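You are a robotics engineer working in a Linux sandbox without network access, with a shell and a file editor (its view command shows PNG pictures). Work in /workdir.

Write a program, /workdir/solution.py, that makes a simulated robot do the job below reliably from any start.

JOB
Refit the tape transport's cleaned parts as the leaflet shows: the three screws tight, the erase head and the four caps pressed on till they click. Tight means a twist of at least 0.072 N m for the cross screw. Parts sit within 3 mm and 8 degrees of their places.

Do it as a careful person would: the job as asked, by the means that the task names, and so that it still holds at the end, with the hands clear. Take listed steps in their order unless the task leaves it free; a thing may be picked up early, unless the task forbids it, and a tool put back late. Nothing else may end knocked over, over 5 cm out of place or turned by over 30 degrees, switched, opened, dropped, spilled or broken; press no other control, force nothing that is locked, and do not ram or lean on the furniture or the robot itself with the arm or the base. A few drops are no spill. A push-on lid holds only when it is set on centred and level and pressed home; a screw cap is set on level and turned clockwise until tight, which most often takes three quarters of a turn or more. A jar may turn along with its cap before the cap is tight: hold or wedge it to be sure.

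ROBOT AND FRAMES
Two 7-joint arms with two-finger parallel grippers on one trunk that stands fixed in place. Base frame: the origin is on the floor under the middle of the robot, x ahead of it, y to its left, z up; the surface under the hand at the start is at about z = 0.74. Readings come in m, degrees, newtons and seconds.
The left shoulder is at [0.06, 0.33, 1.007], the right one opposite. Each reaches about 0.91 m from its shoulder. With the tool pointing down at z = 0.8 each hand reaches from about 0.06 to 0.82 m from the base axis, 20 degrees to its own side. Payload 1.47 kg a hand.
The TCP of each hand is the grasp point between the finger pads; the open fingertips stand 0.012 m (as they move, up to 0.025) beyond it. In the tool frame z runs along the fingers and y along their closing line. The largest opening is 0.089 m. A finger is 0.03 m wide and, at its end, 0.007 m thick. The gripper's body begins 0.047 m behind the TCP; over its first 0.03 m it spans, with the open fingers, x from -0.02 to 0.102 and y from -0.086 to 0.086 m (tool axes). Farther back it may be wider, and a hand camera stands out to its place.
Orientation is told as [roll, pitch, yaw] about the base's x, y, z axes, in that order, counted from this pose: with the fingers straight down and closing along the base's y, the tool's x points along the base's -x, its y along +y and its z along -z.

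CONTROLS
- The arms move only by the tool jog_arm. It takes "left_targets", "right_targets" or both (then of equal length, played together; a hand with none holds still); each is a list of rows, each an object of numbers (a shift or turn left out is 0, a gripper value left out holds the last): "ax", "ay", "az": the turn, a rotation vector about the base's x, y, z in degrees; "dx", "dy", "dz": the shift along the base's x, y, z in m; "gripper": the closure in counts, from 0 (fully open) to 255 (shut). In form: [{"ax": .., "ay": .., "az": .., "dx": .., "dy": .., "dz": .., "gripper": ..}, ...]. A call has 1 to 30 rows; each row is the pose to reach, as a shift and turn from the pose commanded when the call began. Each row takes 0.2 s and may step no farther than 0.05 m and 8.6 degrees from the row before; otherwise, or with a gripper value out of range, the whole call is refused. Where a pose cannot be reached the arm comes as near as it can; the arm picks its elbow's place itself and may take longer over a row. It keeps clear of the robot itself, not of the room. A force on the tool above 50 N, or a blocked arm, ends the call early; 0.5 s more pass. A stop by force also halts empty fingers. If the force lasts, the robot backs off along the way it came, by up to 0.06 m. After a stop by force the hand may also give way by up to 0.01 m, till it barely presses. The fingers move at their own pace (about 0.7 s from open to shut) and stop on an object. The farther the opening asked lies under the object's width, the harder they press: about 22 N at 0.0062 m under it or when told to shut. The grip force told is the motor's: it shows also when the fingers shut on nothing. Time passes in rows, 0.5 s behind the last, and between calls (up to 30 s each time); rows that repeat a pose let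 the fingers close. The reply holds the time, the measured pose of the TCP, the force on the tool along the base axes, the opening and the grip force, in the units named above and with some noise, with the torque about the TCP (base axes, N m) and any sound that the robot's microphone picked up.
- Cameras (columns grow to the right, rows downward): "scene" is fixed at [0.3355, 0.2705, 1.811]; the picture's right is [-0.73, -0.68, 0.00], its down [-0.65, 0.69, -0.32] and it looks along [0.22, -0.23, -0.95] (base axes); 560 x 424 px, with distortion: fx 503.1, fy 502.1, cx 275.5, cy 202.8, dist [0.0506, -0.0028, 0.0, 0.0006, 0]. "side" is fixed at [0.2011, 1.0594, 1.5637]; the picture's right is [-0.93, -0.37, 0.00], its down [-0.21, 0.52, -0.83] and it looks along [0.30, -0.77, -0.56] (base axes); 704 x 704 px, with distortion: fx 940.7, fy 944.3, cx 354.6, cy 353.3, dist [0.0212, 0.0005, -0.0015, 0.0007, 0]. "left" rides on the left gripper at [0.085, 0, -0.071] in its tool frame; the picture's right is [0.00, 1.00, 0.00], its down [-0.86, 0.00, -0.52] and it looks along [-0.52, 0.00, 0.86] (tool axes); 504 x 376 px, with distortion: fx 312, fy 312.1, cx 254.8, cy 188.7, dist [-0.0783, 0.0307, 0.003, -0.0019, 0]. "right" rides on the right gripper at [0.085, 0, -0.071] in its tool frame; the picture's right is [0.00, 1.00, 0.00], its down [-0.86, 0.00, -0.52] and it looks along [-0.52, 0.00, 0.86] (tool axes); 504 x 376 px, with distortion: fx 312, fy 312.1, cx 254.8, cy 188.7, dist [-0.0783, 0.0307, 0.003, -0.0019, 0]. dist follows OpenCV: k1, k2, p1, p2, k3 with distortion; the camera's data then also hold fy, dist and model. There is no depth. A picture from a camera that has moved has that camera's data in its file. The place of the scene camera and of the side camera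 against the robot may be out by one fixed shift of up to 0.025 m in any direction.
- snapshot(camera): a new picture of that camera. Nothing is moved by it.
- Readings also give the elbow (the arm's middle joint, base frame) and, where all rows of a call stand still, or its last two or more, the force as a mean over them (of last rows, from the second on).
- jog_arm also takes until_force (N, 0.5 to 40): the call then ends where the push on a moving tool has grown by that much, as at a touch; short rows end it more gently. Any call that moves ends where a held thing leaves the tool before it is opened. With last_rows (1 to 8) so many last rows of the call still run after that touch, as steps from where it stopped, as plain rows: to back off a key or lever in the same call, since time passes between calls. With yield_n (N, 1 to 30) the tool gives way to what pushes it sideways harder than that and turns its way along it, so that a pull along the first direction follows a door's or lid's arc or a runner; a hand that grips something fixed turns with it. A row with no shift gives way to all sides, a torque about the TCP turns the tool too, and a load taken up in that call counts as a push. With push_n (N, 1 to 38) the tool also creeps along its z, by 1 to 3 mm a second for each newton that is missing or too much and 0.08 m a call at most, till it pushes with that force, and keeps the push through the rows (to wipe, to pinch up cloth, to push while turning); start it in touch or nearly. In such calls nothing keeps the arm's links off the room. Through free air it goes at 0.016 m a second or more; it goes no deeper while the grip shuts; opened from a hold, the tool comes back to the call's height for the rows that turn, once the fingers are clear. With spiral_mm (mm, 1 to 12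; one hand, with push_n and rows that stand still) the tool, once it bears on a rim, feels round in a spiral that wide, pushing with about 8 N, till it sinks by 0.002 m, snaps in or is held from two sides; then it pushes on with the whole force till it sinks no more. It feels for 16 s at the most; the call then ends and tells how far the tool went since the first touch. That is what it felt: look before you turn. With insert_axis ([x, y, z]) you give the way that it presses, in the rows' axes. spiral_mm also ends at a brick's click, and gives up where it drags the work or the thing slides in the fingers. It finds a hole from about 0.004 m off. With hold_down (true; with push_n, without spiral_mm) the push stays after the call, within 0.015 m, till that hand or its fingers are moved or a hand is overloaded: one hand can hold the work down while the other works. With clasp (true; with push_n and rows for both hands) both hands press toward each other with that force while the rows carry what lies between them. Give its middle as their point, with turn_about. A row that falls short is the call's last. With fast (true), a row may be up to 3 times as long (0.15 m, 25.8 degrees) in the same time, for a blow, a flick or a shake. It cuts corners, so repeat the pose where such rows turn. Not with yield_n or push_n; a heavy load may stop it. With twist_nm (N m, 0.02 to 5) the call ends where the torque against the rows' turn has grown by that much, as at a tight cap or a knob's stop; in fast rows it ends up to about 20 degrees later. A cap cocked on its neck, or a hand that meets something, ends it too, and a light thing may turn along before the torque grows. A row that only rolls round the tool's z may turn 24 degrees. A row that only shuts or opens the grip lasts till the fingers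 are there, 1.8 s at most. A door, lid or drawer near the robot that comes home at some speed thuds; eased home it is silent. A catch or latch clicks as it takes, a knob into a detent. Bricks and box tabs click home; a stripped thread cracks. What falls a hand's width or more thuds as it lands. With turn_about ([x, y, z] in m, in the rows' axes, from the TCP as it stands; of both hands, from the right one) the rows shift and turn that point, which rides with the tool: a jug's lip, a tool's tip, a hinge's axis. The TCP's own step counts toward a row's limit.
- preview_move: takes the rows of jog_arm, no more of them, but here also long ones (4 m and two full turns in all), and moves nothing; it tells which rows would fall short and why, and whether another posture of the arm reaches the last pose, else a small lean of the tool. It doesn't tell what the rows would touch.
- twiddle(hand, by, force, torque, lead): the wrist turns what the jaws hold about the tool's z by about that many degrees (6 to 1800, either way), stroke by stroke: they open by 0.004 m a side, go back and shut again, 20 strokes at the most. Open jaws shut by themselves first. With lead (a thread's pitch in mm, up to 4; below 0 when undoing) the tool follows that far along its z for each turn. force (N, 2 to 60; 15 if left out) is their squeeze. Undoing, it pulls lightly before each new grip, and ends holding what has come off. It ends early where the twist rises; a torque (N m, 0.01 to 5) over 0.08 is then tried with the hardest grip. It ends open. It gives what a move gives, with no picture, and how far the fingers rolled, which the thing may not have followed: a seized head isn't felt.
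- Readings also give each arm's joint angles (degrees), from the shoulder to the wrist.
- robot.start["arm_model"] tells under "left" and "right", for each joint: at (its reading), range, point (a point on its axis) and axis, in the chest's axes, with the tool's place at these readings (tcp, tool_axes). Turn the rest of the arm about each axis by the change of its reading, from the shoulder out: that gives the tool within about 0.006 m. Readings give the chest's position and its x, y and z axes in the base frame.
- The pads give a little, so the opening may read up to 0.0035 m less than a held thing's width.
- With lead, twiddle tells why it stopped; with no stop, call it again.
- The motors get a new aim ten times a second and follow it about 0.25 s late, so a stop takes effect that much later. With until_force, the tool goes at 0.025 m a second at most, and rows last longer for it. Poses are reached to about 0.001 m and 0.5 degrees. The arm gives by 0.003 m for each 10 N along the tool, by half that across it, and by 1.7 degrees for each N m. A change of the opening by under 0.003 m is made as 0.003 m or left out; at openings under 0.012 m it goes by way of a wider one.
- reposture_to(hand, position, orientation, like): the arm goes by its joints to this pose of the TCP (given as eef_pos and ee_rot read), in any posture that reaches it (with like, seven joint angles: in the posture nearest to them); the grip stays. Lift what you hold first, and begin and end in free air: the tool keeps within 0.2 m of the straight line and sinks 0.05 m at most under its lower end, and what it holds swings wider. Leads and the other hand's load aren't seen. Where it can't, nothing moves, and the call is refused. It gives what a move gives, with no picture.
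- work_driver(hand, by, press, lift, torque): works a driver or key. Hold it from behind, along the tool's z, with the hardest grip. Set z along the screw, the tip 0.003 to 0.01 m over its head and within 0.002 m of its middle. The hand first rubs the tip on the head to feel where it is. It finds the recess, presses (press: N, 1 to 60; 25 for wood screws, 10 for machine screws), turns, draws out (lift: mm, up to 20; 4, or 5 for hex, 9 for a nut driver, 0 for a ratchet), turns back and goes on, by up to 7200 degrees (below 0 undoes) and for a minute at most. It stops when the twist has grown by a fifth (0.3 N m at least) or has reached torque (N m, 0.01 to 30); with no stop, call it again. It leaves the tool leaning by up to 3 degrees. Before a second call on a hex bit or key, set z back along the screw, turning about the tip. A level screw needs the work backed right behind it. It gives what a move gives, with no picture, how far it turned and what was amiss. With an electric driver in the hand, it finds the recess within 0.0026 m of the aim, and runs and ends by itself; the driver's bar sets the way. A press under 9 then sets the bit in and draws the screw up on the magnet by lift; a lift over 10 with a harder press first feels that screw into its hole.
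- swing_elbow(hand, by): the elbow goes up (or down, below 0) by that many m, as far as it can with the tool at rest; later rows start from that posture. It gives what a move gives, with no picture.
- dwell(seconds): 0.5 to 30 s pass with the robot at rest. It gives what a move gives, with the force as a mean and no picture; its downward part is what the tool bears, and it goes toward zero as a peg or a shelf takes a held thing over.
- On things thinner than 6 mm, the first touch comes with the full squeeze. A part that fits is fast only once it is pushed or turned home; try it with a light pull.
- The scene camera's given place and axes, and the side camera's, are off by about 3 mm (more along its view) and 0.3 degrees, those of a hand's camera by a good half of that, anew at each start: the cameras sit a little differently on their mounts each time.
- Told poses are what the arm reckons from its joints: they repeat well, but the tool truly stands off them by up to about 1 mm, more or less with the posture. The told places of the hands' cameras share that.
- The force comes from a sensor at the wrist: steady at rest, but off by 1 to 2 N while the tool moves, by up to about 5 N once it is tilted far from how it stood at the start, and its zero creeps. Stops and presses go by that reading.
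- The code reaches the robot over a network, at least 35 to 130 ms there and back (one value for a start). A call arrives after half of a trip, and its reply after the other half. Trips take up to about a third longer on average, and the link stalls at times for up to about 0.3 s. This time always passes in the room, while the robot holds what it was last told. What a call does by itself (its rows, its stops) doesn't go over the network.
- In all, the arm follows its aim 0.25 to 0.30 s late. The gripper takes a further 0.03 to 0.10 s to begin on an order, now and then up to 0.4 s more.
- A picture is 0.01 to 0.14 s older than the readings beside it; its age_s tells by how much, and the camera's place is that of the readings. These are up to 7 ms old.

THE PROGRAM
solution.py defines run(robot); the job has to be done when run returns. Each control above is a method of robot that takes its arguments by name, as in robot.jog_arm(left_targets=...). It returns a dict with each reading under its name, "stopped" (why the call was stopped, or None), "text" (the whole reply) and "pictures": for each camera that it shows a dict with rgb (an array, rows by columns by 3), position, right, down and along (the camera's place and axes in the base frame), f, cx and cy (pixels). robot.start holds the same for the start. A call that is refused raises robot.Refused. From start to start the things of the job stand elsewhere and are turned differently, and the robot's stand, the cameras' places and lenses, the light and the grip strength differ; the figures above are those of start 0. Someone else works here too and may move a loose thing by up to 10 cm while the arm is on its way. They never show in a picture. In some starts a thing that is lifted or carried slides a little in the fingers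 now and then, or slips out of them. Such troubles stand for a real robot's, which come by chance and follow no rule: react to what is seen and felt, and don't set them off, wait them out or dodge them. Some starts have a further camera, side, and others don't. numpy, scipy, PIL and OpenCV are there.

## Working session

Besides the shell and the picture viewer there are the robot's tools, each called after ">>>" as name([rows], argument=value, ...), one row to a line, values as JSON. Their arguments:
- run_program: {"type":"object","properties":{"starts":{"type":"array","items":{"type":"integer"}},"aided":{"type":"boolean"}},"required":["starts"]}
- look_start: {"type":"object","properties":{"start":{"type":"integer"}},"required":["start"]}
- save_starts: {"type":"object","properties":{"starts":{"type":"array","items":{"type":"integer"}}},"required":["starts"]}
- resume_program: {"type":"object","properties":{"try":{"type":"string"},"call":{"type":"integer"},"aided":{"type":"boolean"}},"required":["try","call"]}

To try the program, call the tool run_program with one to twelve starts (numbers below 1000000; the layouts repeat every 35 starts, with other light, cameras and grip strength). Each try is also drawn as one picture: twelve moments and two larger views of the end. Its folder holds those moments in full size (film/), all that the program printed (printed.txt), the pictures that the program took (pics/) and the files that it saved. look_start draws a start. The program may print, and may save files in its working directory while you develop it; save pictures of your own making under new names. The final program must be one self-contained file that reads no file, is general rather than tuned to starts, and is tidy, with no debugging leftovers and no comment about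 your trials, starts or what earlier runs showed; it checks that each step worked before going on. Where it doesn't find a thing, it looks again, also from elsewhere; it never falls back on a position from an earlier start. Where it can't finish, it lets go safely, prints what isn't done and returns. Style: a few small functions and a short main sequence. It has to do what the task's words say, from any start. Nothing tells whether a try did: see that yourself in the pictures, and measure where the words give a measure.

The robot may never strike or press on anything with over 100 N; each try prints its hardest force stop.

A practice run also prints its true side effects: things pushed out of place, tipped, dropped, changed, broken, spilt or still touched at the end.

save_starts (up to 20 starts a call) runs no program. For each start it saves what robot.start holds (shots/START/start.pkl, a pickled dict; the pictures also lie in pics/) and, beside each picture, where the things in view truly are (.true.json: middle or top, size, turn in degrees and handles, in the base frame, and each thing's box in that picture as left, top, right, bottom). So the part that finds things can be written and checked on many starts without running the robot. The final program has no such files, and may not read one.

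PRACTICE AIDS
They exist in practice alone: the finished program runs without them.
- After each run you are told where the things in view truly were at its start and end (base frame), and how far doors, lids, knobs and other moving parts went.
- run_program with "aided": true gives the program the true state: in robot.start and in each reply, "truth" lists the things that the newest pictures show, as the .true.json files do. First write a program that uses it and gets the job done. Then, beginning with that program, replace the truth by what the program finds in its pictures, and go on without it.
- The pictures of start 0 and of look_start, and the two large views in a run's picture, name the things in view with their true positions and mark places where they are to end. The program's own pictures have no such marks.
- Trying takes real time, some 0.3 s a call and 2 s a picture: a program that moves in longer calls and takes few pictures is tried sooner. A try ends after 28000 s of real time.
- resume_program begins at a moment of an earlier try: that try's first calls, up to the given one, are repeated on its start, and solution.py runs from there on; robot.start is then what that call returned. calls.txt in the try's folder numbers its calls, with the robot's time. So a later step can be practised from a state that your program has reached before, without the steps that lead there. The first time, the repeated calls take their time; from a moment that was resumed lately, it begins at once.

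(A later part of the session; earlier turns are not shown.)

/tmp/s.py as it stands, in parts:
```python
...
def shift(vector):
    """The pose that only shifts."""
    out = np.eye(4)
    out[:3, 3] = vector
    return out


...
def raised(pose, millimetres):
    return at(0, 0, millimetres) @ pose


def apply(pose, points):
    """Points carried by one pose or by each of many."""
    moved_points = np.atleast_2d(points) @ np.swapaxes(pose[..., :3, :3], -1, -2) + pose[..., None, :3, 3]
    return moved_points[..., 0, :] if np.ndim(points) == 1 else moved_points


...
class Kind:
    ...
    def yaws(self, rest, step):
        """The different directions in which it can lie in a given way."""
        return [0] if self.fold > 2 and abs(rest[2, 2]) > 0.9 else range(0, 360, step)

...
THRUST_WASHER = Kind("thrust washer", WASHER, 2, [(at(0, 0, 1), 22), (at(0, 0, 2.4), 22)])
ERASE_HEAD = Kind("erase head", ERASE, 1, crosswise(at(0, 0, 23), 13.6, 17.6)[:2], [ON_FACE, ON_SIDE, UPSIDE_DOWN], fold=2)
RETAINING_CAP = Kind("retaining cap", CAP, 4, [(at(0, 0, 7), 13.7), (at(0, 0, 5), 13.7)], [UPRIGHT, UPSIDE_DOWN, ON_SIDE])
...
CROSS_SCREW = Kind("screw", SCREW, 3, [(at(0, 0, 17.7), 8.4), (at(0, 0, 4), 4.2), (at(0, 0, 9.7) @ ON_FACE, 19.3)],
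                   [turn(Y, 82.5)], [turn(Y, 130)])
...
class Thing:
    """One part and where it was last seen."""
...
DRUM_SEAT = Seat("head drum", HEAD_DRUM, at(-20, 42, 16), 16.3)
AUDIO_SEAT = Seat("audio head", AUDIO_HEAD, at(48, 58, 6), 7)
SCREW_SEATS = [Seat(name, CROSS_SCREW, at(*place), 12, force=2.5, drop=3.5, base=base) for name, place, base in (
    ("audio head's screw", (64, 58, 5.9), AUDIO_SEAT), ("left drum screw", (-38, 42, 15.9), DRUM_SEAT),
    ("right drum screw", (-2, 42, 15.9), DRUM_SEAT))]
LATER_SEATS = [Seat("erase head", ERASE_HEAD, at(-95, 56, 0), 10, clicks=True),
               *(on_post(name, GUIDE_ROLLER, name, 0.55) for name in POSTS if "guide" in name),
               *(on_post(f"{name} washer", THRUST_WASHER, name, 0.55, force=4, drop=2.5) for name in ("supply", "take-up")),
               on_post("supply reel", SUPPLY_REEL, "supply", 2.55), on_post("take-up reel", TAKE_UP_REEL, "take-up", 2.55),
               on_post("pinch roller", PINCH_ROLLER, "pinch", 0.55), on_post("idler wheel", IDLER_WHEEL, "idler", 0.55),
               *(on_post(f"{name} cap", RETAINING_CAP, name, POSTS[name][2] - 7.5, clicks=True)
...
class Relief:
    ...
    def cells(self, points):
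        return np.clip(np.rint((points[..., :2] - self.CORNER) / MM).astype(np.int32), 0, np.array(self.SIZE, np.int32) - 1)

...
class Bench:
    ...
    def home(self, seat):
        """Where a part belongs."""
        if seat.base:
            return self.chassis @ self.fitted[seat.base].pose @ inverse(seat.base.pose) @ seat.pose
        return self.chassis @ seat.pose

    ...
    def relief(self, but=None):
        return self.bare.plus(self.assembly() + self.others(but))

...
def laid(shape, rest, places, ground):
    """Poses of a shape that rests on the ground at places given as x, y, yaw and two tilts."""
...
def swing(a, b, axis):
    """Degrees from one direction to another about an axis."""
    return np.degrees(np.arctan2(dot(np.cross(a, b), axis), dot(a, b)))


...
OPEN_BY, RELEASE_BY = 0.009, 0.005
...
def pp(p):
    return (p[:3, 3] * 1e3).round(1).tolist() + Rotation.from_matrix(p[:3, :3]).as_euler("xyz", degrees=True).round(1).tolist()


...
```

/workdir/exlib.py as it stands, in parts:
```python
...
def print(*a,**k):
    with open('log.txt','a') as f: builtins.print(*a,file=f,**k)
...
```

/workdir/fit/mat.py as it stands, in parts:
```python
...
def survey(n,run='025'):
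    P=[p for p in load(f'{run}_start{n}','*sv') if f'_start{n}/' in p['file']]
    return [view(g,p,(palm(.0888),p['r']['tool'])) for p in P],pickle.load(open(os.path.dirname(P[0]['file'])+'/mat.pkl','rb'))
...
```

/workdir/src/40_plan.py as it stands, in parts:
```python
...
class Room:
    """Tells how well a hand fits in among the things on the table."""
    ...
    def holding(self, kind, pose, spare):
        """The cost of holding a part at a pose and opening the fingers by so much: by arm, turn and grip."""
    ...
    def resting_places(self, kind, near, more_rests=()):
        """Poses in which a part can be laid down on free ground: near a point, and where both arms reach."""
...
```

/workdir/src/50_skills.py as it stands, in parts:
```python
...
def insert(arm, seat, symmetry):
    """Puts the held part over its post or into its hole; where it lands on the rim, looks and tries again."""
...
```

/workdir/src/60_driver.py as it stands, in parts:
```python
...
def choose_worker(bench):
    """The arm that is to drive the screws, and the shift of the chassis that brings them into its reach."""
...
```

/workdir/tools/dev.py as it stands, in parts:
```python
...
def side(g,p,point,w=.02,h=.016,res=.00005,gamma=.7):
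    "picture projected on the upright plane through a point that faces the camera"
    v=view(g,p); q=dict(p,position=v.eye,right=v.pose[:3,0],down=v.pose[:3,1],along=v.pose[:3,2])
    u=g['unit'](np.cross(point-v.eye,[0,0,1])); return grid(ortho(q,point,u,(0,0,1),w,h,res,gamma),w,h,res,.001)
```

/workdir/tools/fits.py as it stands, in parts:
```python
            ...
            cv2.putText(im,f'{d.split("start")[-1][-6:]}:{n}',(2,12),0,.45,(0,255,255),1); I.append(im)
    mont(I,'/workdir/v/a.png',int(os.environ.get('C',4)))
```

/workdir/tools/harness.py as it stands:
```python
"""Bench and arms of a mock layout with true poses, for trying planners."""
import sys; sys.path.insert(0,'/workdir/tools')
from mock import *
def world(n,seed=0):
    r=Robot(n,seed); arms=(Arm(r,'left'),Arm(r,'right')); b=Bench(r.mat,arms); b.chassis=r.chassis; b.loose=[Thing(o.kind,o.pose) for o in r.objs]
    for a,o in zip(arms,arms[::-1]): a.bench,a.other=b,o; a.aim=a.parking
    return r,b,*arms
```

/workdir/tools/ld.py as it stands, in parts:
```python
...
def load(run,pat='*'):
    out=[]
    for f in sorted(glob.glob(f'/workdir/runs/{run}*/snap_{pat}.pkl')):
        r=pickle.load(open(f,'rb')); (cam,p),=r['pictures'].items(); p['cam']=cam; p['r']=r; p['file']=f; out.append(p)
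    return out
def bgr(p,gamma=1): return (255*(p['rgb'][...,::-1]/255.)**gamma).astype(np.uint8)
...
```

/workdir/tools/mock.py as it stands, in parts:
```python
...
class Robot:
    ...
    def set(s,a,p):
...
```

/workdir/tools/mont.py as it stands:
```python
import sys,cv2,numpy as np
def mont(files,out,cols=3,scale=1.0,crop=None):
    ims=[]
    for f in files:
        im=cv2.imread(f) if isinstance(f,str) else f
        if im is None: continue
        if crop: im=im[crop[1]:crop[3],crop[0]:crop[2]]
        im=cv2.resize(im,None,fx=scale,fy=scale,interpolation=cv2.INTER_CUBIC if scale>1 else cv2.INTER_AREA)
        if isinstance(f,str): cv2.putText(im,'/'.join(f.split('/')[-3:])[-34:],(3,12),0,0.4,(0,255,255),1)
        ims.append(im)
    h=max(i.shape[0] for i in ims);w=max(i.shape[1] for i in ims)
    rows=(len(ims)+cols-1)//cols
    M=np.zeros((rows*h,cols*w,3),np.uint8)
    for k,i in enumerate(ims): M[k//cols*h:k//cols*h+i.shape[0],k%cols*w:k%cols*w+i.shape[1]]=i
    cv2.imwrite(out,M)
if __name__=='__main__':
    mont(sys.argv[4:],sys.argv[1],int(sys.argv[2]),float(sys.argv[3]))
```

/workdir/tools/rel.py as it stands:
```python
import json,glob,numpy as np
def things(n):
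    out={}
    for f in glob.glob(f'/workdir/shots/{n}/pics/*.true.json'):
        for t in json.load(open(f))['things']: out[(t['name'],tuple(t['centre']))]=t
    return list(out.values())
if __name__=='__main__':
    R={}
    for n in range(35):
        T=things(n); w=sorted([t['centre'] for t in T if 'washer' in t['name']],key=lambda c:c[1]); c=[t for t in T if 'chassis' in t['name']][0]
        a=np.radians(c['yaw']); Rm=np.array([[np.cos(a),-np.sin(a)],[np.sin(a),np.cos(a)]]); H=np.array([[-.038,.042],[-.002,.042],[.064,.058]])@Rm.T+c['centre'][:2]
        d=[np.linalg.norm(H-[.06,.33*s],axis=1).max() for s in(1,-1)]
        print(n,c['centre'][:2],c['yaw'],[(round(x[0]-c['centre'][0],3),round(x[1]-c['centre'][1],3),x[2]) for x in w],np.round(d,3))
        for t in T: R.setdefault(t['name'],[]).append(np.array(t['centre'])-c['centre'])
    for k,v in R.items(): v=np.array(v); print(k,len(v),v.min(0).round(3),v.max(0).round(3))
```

```bash
cd /workdir && cat > tools/maps.py <<'E'
import sys; sys.path.insert(0,'/workdir/tools')
from harness import *
I=[]
for n in map(int,sys.argv[1].split(',')):
    r,b,L,R=world(n); w,way=choose_worker(b); H=b.relief().heights; c=b.relief().cells(r.mat[:3,3]); im=np.uint8(np.clip((H-.735)/.06,0,1)**.7*255); im=cv2.applyColorMap(im,cv2.COLORMAP_TURBO)
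    q=b.bare.cells(apply(shift(way)@b.chassis,np.array([[-.12,-.085,0],[.12,-.085,0],[.12,.085,0],[-.12,.085,0]]))); cv2.polylines(im,[q[:,::-1].copy()],True,(255,255,255),1)
    for t in b.loose:
        u=b.bare.cells(t.middle); 
    im=im[c[0]-330:c[0]+190,max(c[1]-490,0):c[1]+520][::-1,::-1].copy()
    for t in b.loose:
        u=b.bare.cells(t.middle); cv2.putText(im,t.kind.name.split()[-1][:3] if t.kind in(RETAINING_CAP,THRUST_WASHER,CROSS_SCREW) else t.kind.name[:2],(int(c[1]+520-u[1]+8),int(c[0]+190-u[0]+16)),0,.55,(255,255,255),1)
    cv2.putText(im,f'{n} {w.side} {(way[:2]*1e3).round()}',(5,500),0,.8,(255,255,255),2); I.append(cv2.resize(im,None,fx=.72,fy=.72,interpolation=cv2.INTER_AREA))
mont(I,'/workdir/v/a.png',2)
E
python tools/maps.py 7,9,15,26,20,24,31,27; python - <<'E'
import sys; sys.path.insert(0,'/workdir/tools')
from rel import things
for n in range(35): print(n,[(t['name'][:5],t['tilt']) for t in things(n) if t['tilt']>3],end='; ')
E
```

```text
0 []; 1 [('audio', 15)]; 2 []; 3 [('retai', 180)]; 4 []; 5 [('guide', 90)]; 6 [('take-', 12)]; 7 [('guide', 90), ('retai', 90)]; 8 []; 9 [('audio', 15), ('retai', 86)]; 10 [('guide', 90)]; 11 []; 12 []; 13 [('head ', 11)]; 14 [('audio', 20)]; 15 [('guide', 90), ('head ', 8), ('audio', 19), ('retai', 90)]; 16 []; 17 [('take-', 10)]; 18 []; 19 []; 20 []; 21 [('take-', 12), ('guide', 90), ('audio', 15)]; 22 [('head ', 10)]; 23 []; 24 []; 25 [('guide', 90)]; 26 [('retai', 180), ('retai', 86), ('retai', 180)]; 27 [('retai', 180)]; 28 [('audio', 12)]; 29 []; 30 [('idler', 25), ('head ', 11)]; 31 [('idler', 17), ('guide', 90)]; 32 [('take-', 16), ('head ', 12)]; 33 []; 34 []; 
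```

View /workdir/v/a.png

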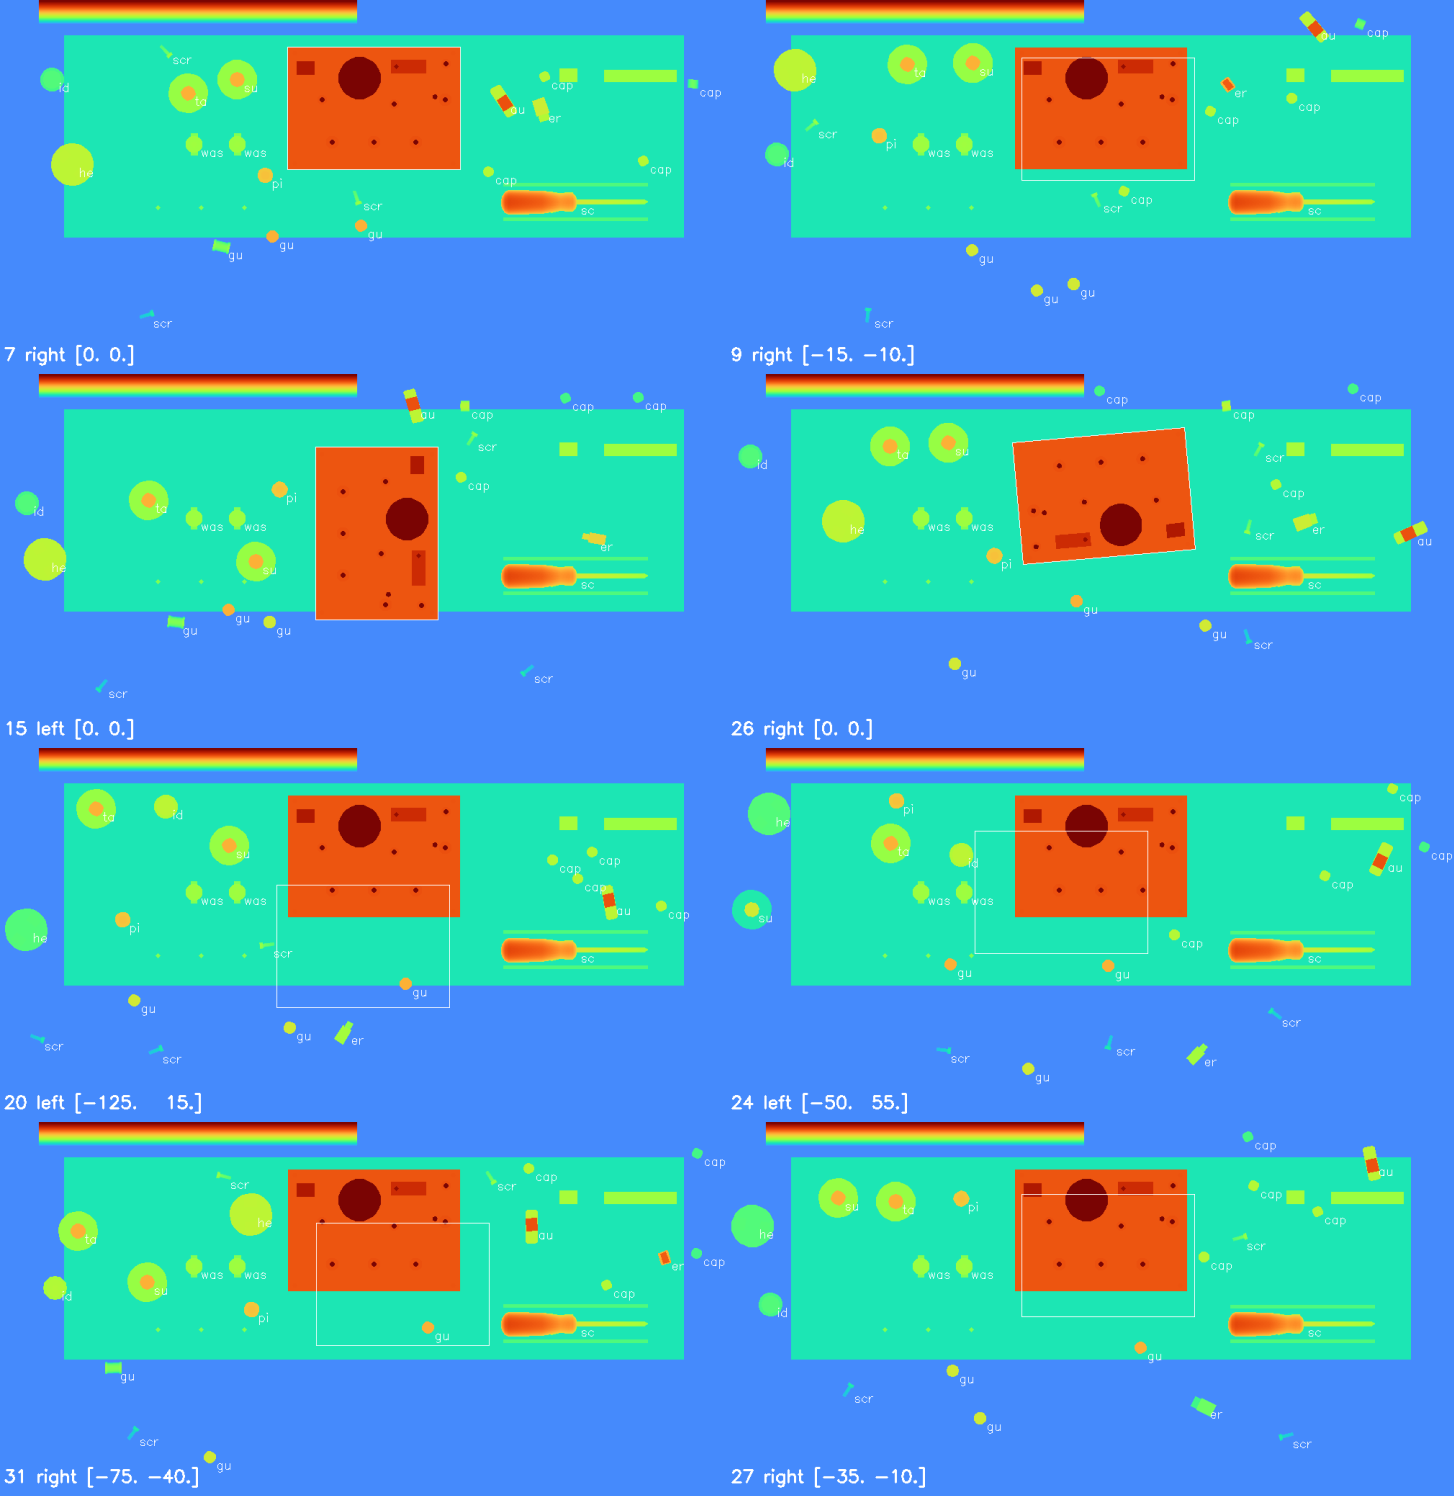

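```bash
cd /workdir && python - <<'E'
import sys; sys.path.insert(0,'tools')
from dev import *
import json
I=[]
for n in (0,20,24,31,15,26):
    f=glob.glob(f'shots/{n}/pics/*side.png')
    if not f: continue
    t=[t for t in json.load(open(f[0].replace('.png','.true.json')))['things'] if 'chassis' in t['name']][0]; b=t['box']
    im=cv2.imread(f[0])[max(b[1]-15,0):b[3]+25,max(b[0]-15,0):b[2]+15]; I.append(cv2.resize((255*(im/255)**.7).astype(np.uint8),None,fx=2.4,fy=2.4,interpolation=cv2.INTER_CUBIC))
for n,k in ((20,2),(20,8),(3,2),(3,8)):
    p=[p for p in load(f'025_start{n}','*sv') if f'_start{n}/' in p['file']][k]; I.append(bgr(p,.7))
mont(I,'v/a.png',3)
E
```

```text
(no output)
```

View /workdir/v/a.png

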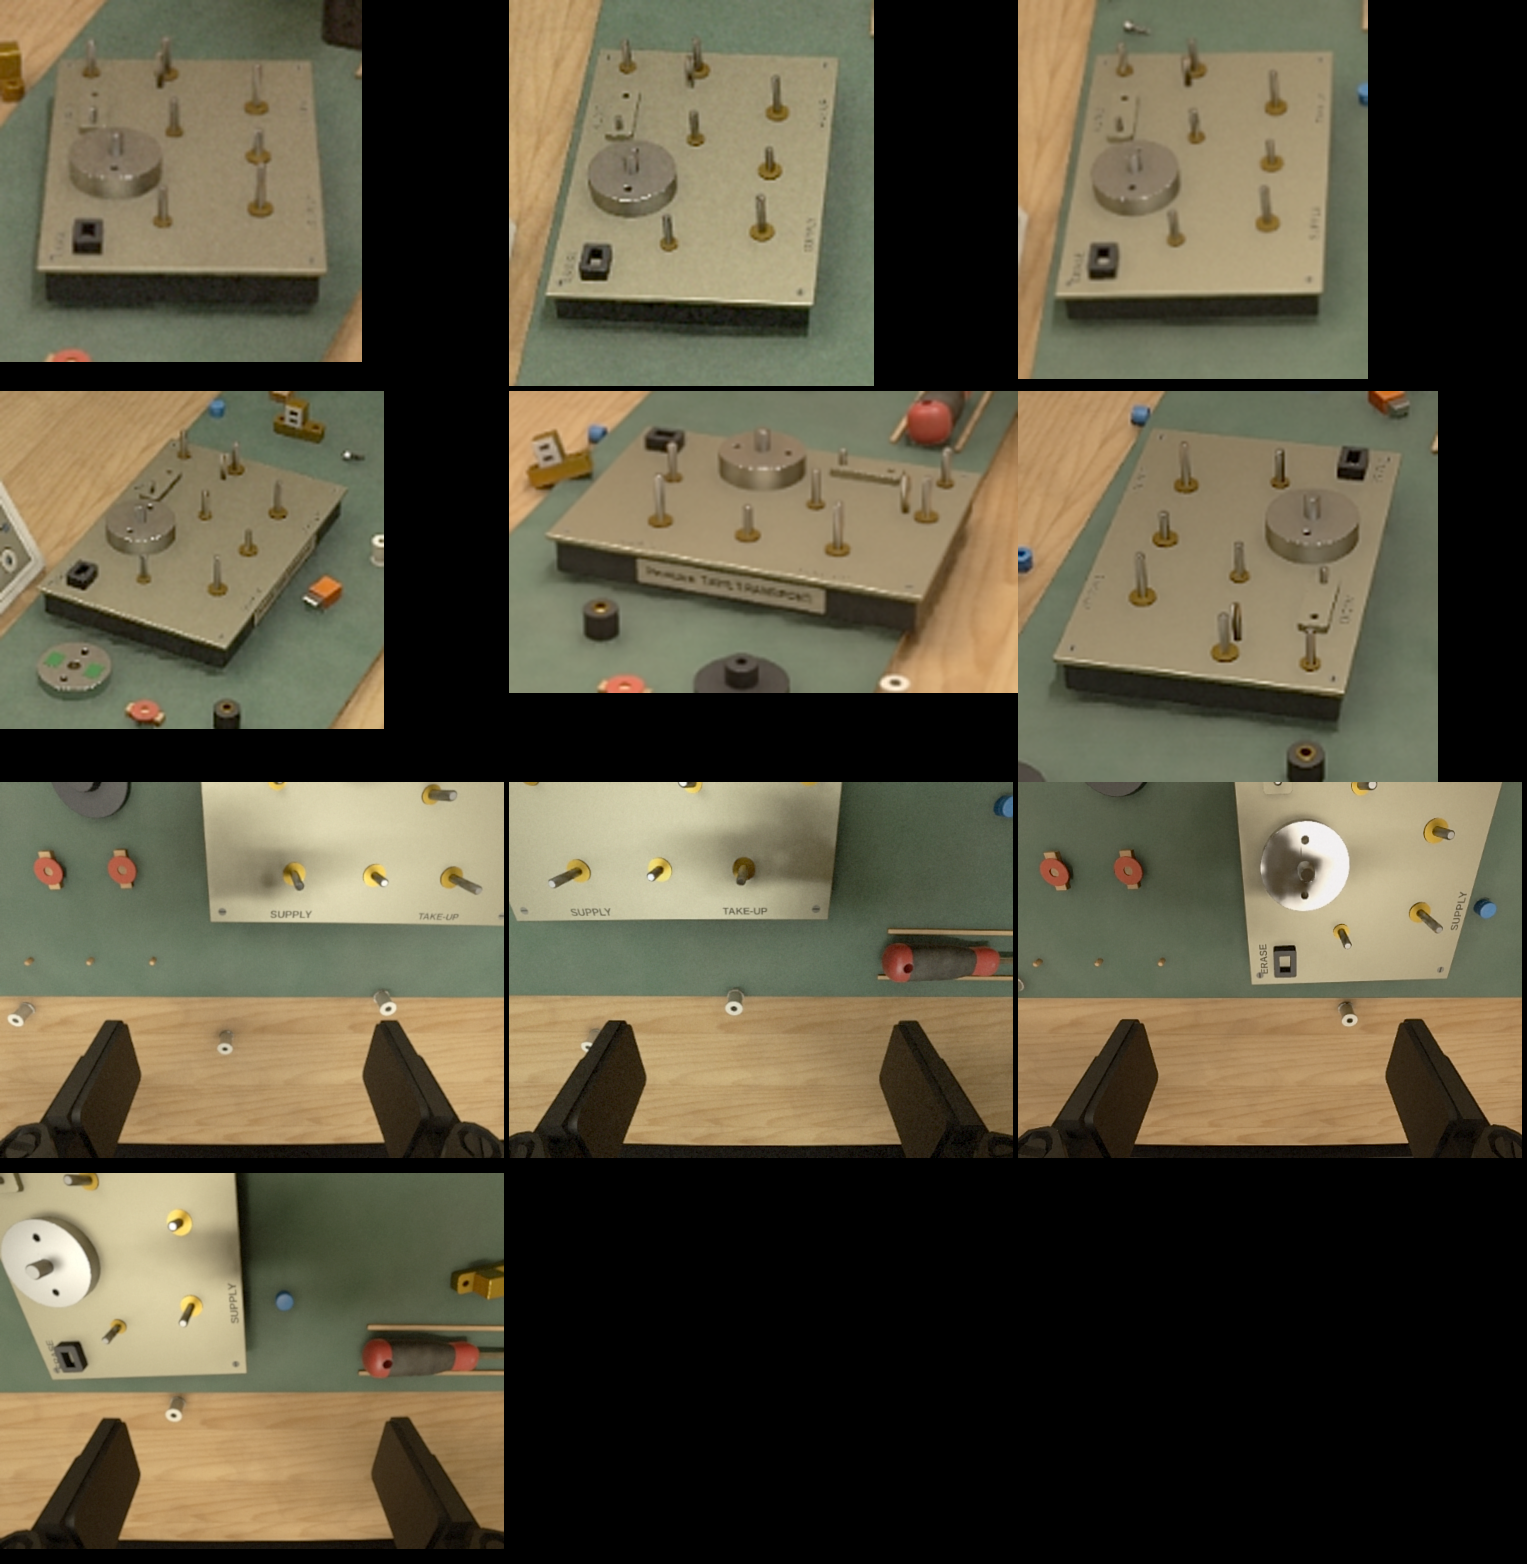

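```bash
cd /workdir && cat > /tmp/t.py <<'E'
import sys; sys.path.insert(0,'/workdir/tools')
from harness import *
r,b,L,R=world(27); b.loose=[]; room=Room(b)
for kind,seat in ((RETAINING_CAP,LATER_SEATS[-1]),(ERASE_HEAD,LATER_SEATS[0]),(CROSS_SCREW,SCREW_SEATS[1])):
    grips,widths,own=kind.grips; pitch=np.array([swing(-g[:3,2],Z,Y) for g in grips]).round(1); print(kind.name,len(grips))
    def show(tag,pose,spare=OPEN_BY):
        c=room.holding(kind,pose,spare).min((0,1)); print('  ',tag,{float(w*1e3):sorted(set(pitch[np.isfinite(c)&(widths==w)].astype(int).tolist())) for w in np.unique(widths)})
    show('seat',b.home(seat),RELEASE_BY)
    for i,rest in enumerate(kind.rests):
        for yaw in kind.yaws(rest,180): show(f'rest{i} {yaw}',laid(kind.shape,rest,np.array([[.45,-.1,yaw,0,0]]),room.relief)[0])
E
python /tmp/t.py
```

```text
retaining cap 768
   seat {13.700000000000001: [-60, -52, -45, -37, -30, -22, -15, -7, 0, 7, 15, 22, 30, 37, 45, 52, 60, 67]}
   rest0 0 {13.700000000000001: [-37, -30, -22, -15, -7, 0, 7, 15, 22, 30, 37, 45, 52, 60, 67]}
   rest1 0 {13.700000000000001: [-172, -165, -157, -150, -142, -135, -127, -120, -112, 142, 150, 157, 165, 172, 180]}
   rest2 0 {13.700000000000001: [-127, -120, -112, -105, -97, -90, -82, -75, -67, -60, -52, 67, 75, 82, 90, 97, 105, 112, 120, 127, 135, 142, 150, 157]}
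   rest2 180 {13.700000000000001: [-112, -105, -97, -90, -82, -75, -67, -60, -52, -45, -37, -30, -22, 52, 60, 67, 75, 82, 90, 97, 105, 112, 120, 127]}
erase head 768
   seat {13.6: [-60, -52, -45, -37, -30, -22, -15, -7, 7, 15, 22, 30, 37, 45, 52, 60, 67], 17.6: [-30, -22, -15, -7, 7, 15, 22, 30, 37, 45, 52, 60]}
   rest0 0 {13.6: [], 17.6: [-120, -112, -105, -97, -90, -82, -75, -67, -60, -52, -45, -37, -30, 60, 67, 75, 82, 90, 97, 105, 112, 120, 127, 135, 142, 150, 157]}
   rest0 180 {13.6: [], 17.6: [-120, -112, -105, -97, -90, -82, -75, -67, -60, -52, -45, -37, -30, -22, 60, 67, 75, 82, 90, 97, 105, 112, 120, 127, 135, 142, 150]}
   rest1 0 {13.6: [-127, -120, -112, -105, -97, -90, -82, -75, -67, -60, -52, 67, 75, 82, 90, 97, 105, 112, 120, 127, 135, 142, 150, 157], 17.6: []}
   rest1 180 {13.6: [-120, -112, -105, -97, -90, -82, -75, -67, -60, -52, -45, -37, -30, -22, 52, 60, 67, 75, 82, 90, 97, 105, 112, 120, 127], 17.6: []}
   rest2 0 {13.6: [-172, -165, -157, -150, -142, -135, -127, -120, -112, 142, 150, 157, 165, 172, 180], 17.6: [-172, -165, -157, -150, -142, -135, -127, -120, -112, 142, 150, 157, 165, 172, 180]}
   rest2 180 {13.6: [-172, -165, -157, -150, -142, -135, -127, -120, -112, 142, 150, 157, 165, 172, 180], 17.6: [-172, -165, -157, -150, -142, -135, -127, -120, -112, 142, 150, 157, 165, 172, 180]}
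screw 934Traceback (most recent call last):
  File "/tmp/t.py", line 8, in <module>
    show('seat',b.home(seat),RELEASE_BY)
                ~~~~~~^^^^^^
  File "/workdir/src/27_bench.py", line 86, in home
    return self.chassis @ self.fitted[seat.base].pose @ inverse(seat.base.pose) @ seat.pose
                          ~~~~~~~~~~~^^^^^^^^^^^
KeyError: <Seat object at 0x7fad02f401a0>
```

```bash
cd /workdir && cat > /tmp/t.py <<'E'
import sys; sys.path.insert(0,'/workdir/tools')
from harness import *
kind=CROSS_SCREW; grips,widths,own=kind.grips; pitch=np.array([swing(-g[:3,2],Z,Y) for g in grips]).round(1)
spot=np.array([apply(g,Z*.0177) for g in grips])
def show(tag,c):
    print('  ',tag,[(int(pitch[i]),int(round(spot[i,0]*1e3)),round(float(c[i]+own[i]),1)) for i in np.argsort(pitch) if np.isfinite(c[i]) and widths[i]==.0084 and (abs(pitch[i])>14) and abs(pitch[i])<70 and abs(spot[i,0])>.01])
for n in (3,21,34,20):
    r,b,L,R=world(n); b.loose=[]; b.chassis=shift(choose_worker(b)[1])@b.chassis
    for s in (DRUM_SEAT,AUDIO_SEAT): b.fitted[s]=Thing(s.kind,s.pose)
    room=Room(b); print(n,pp(b.chassis))
    for s in SCREW_SEATS: show(s.name,room.holding(kind,raised(b.home(s),s.drop),RELEASE_BY).min((0,1)))
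pl=room.resting_places(kind,np.array([.5,0,0]))
show('table',np.min([room.holding(kind,p,OPEN_BY).min((0,1)) for p in pl],0))
E
python /tmp/t.py
```

```text
3 [624.0, 15.0, 779.5, 0.0, 0.0, 2.0]
   audio head's screw []
   left drum screw []
   right drum screw []
21 [597.0, 46.0, 779.5, 0.0, 0.0, -14.0]
   audio head's screw []
   left drum screw []
   right drum screw []
34 [578.0, -25.0, 779.5, 0.0, 0.0, -6.0]
   audio head's screw []
   left drum screw []
   right drum screw []
20 [608.0, 95.0, 779.5, 0.0, 0.0, -90.0]
   audio head's screw []
   left drum screw []
   right drum screw []
   table []
```

```bash
cd /workdir && sed -i 's/widths\[i\]==.0084/abs(widths[i]-.0084)<1e-5/' /tmp/t.py; python /tmp/t.py
```

```text
3 [624.0, 15.0, 779.5, 0.0, 0.0, 2.0]
   audio head's screw [(-22, 12, 4.9), (-15, 12, 3.0), (15, -12, 2.5), (22, -12, 5.3)]
   left drum screw [(-67, 12, 4.3), (-60, 12, 3.8), (-52, 12, 3.3), (-45, 12, 2.9), (-37, 12, 2.5), (-30, 12, 2.2), (-22, 12, 2.0), (-22, -12, 3.2), (-15, -12, 2.3), (-15, 12, 1.8), (15, -12, 2.5), (15, 12, 3.0), (22, -12, 3.3), (22, 12, 4.6), (30, -12, 4.1), (37, -12, 4.9), (45, -12, 5.4), (52, -12, 5.8), (60, -12, 6.1), (67, -12, 6.3)]
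   right drum screw [(-67, 12, 4.4), (-60, 12, 3.9), (-52, 12, 3.4), (-45, 12, 3.0), (-37, 12, 2.6), (-30, 12, 2.3), (-22, 12, 2.1), (-22, -12, 3.7), (-15, -12, 2.1), (-15, 12, 1.9), (15, -12, 2.5), (15, 12, 3.8), (22, -12, 3.3), (30, -12, 4.1), (37, -12, 4.8), (45, -12, 5.5), (52, -12, 5.9), (60, -12, 6.2), (67, -12, 6.4)]
21 [597.0, 46.0, 779.5, 0.0, 0.0, -14.0]
   audio head's screw [(-22, 12, 4.3), (-15, 12, 3.1), (15, -12, 2.8), (22, -12, 5.4), (30, -12, 6.1)]
   left drum screw [(-67, 12, 4.3), (-60, 12, 3.8), (-52, 12, 3.3), (-45, 12, 2.8), (-37, 12, 2.4), (-30, 12, 2.1), (-22, 12, 1.9), (-22, -12, 2.9), (-15, -12, 2.2), (-15, 12, 1.7), (15, -12, 2.5), (15, 12, 3.0), (22, -12, 3.3), (22, 12, 4.6), (30, -12, 4.1), (37, -12, 4.8), (45, -12, 5.5), (52, -12, 5.8), (60, -12, 6.1), (67, -12, 6.3)]
   right drum screw [(-67, 12, 4.4), (-60, 12, 3.9), (-52, 12, 3.3), (-45, 12, 2.9), (-37, 12, 2.6), (-30, 12, 2.2), (-22, 12, 2.0), (-15, -12, 1.9), (-15, 12, 1.8), (15, -12, 2.5), (15, 12, 4.0), (22, -12, 3.3), (30, -12, 4.1), (37, -12, 4.8), (45, -12, 5.5), (52, -12, 5.8), (60, -12, 6.1), (67, -12, 6.3)]
34 [578.0, -25.0, 779.5, 0.0, 0.0, -6.0]
   audio head's screw [(-22, 12, 4.2), (-15, 12, 2.8), (15, -12, 2.5), (22, -12, 5.3), (30, -12, 6.1)]
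   left drum screw [(-67, 12, 4.3), (-60, 12, 3.7), (-52, 12, 3.2), (-45, 12, 2.8), (-37, 12, 2.5), (-30, 12, 2.2), (-22, 12, 1.9), (-22, -12, 3.5), (-15, -12, 2.2), (-15, 12, 1.7), (15, -12, 2.6), (15, 12, 3.1), (22, -12, 3.4), (22, 12, 4.8), (30, -12, 4.2), (37, -12, 4.9), (45, -12, 5.4), (52, -12, 5.8), (60, -12, 6.1), (67, -12, 6.3)]
   right drum screw [(-67, 12, 4.4), (-60, 12, 3.9), (-52, 12, 3.4), (-45, 12, 2.9), (-37, 12, 2.5), (-30, 12, 2.3), (-22, 12, 2.0), (-22, -12, 3.5), (-15, -12, 1.9), (-15, 12, 1.9), (15, -12, 2.6), (15, 12, 3.6), (22, -12, 3.4), (22, 12, 5.8), (30, -12, 4.2), (37, -12, 4.9), (45, -12, 5.4), (52, -12, 5.8), (60, -12, 6.1), (67, -12, 6.3)]
20 [608.0, 95.0, 779.5, 0.0, 0.0, -90.0]
   audio head's screw [(-37, -12, 4.9), (-30, -12, 3.8), (-22, 12, 4.4), (-22, -12, 2.6), (-15, -12, 2.4), (-15, 12, 3.3), (15, -12, 3.0), (15, 12, 3.3), (22, -12, 5.4), (22, 12, 4.1), (30, 12, 5.7), (67, -12, 8.6)]
   left drum screw [(-60, 12, 3.9), (-52, 12, 3.4), (-45, 12, 2.9), (-37, 12, 2.6), (-30, 12, 2.3), (-22, 12, 2.1), (-22, -12, 3.2), (-15, -12, 2.0), (-15, 12, 1.9), (15, -12, 2.6), (15, 12, 3.1), (22, -12, 3.2), (22, 12, 4.7), (30, -12, 4.0), (37, -12, 4.9), (45, -12, 5.4), (52, -12, 5.9), (60, -12, 6.2), (67, -12, 6.4)]
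   right drum screw [(-52, 12, 4.2), (-45, 12, 3.0), (-37, 12, 2.6), (-30, 12, 2.3), (-22, 12, 2.1), (-22, -12, 3.2), (-15, -12, 2.0), (-15, 12, 2.0), (15, -12, 2.5), (15, 12, 3.2), (22, -12, 3.2), (22, 12, 4.6), (30, -12, 4.0), (37, -12, 4.8), (45, -12, 5.4), (52, -12, 5.9), (60, -12, 6.2), (67, -12, 6.4)]
   table [(-67, -12, 2.1), (-60, -12, 2.6), (-52, -12, 3.0), (-45, -12, 3.4), (-37, -12, 3.8), (-30, -12, 4.2), (-22, -12, 4.7), (-15, -12, 5.3), (52, 12, 3.9), (60, 12, 3.3), (67, 12, 2.8)]
```

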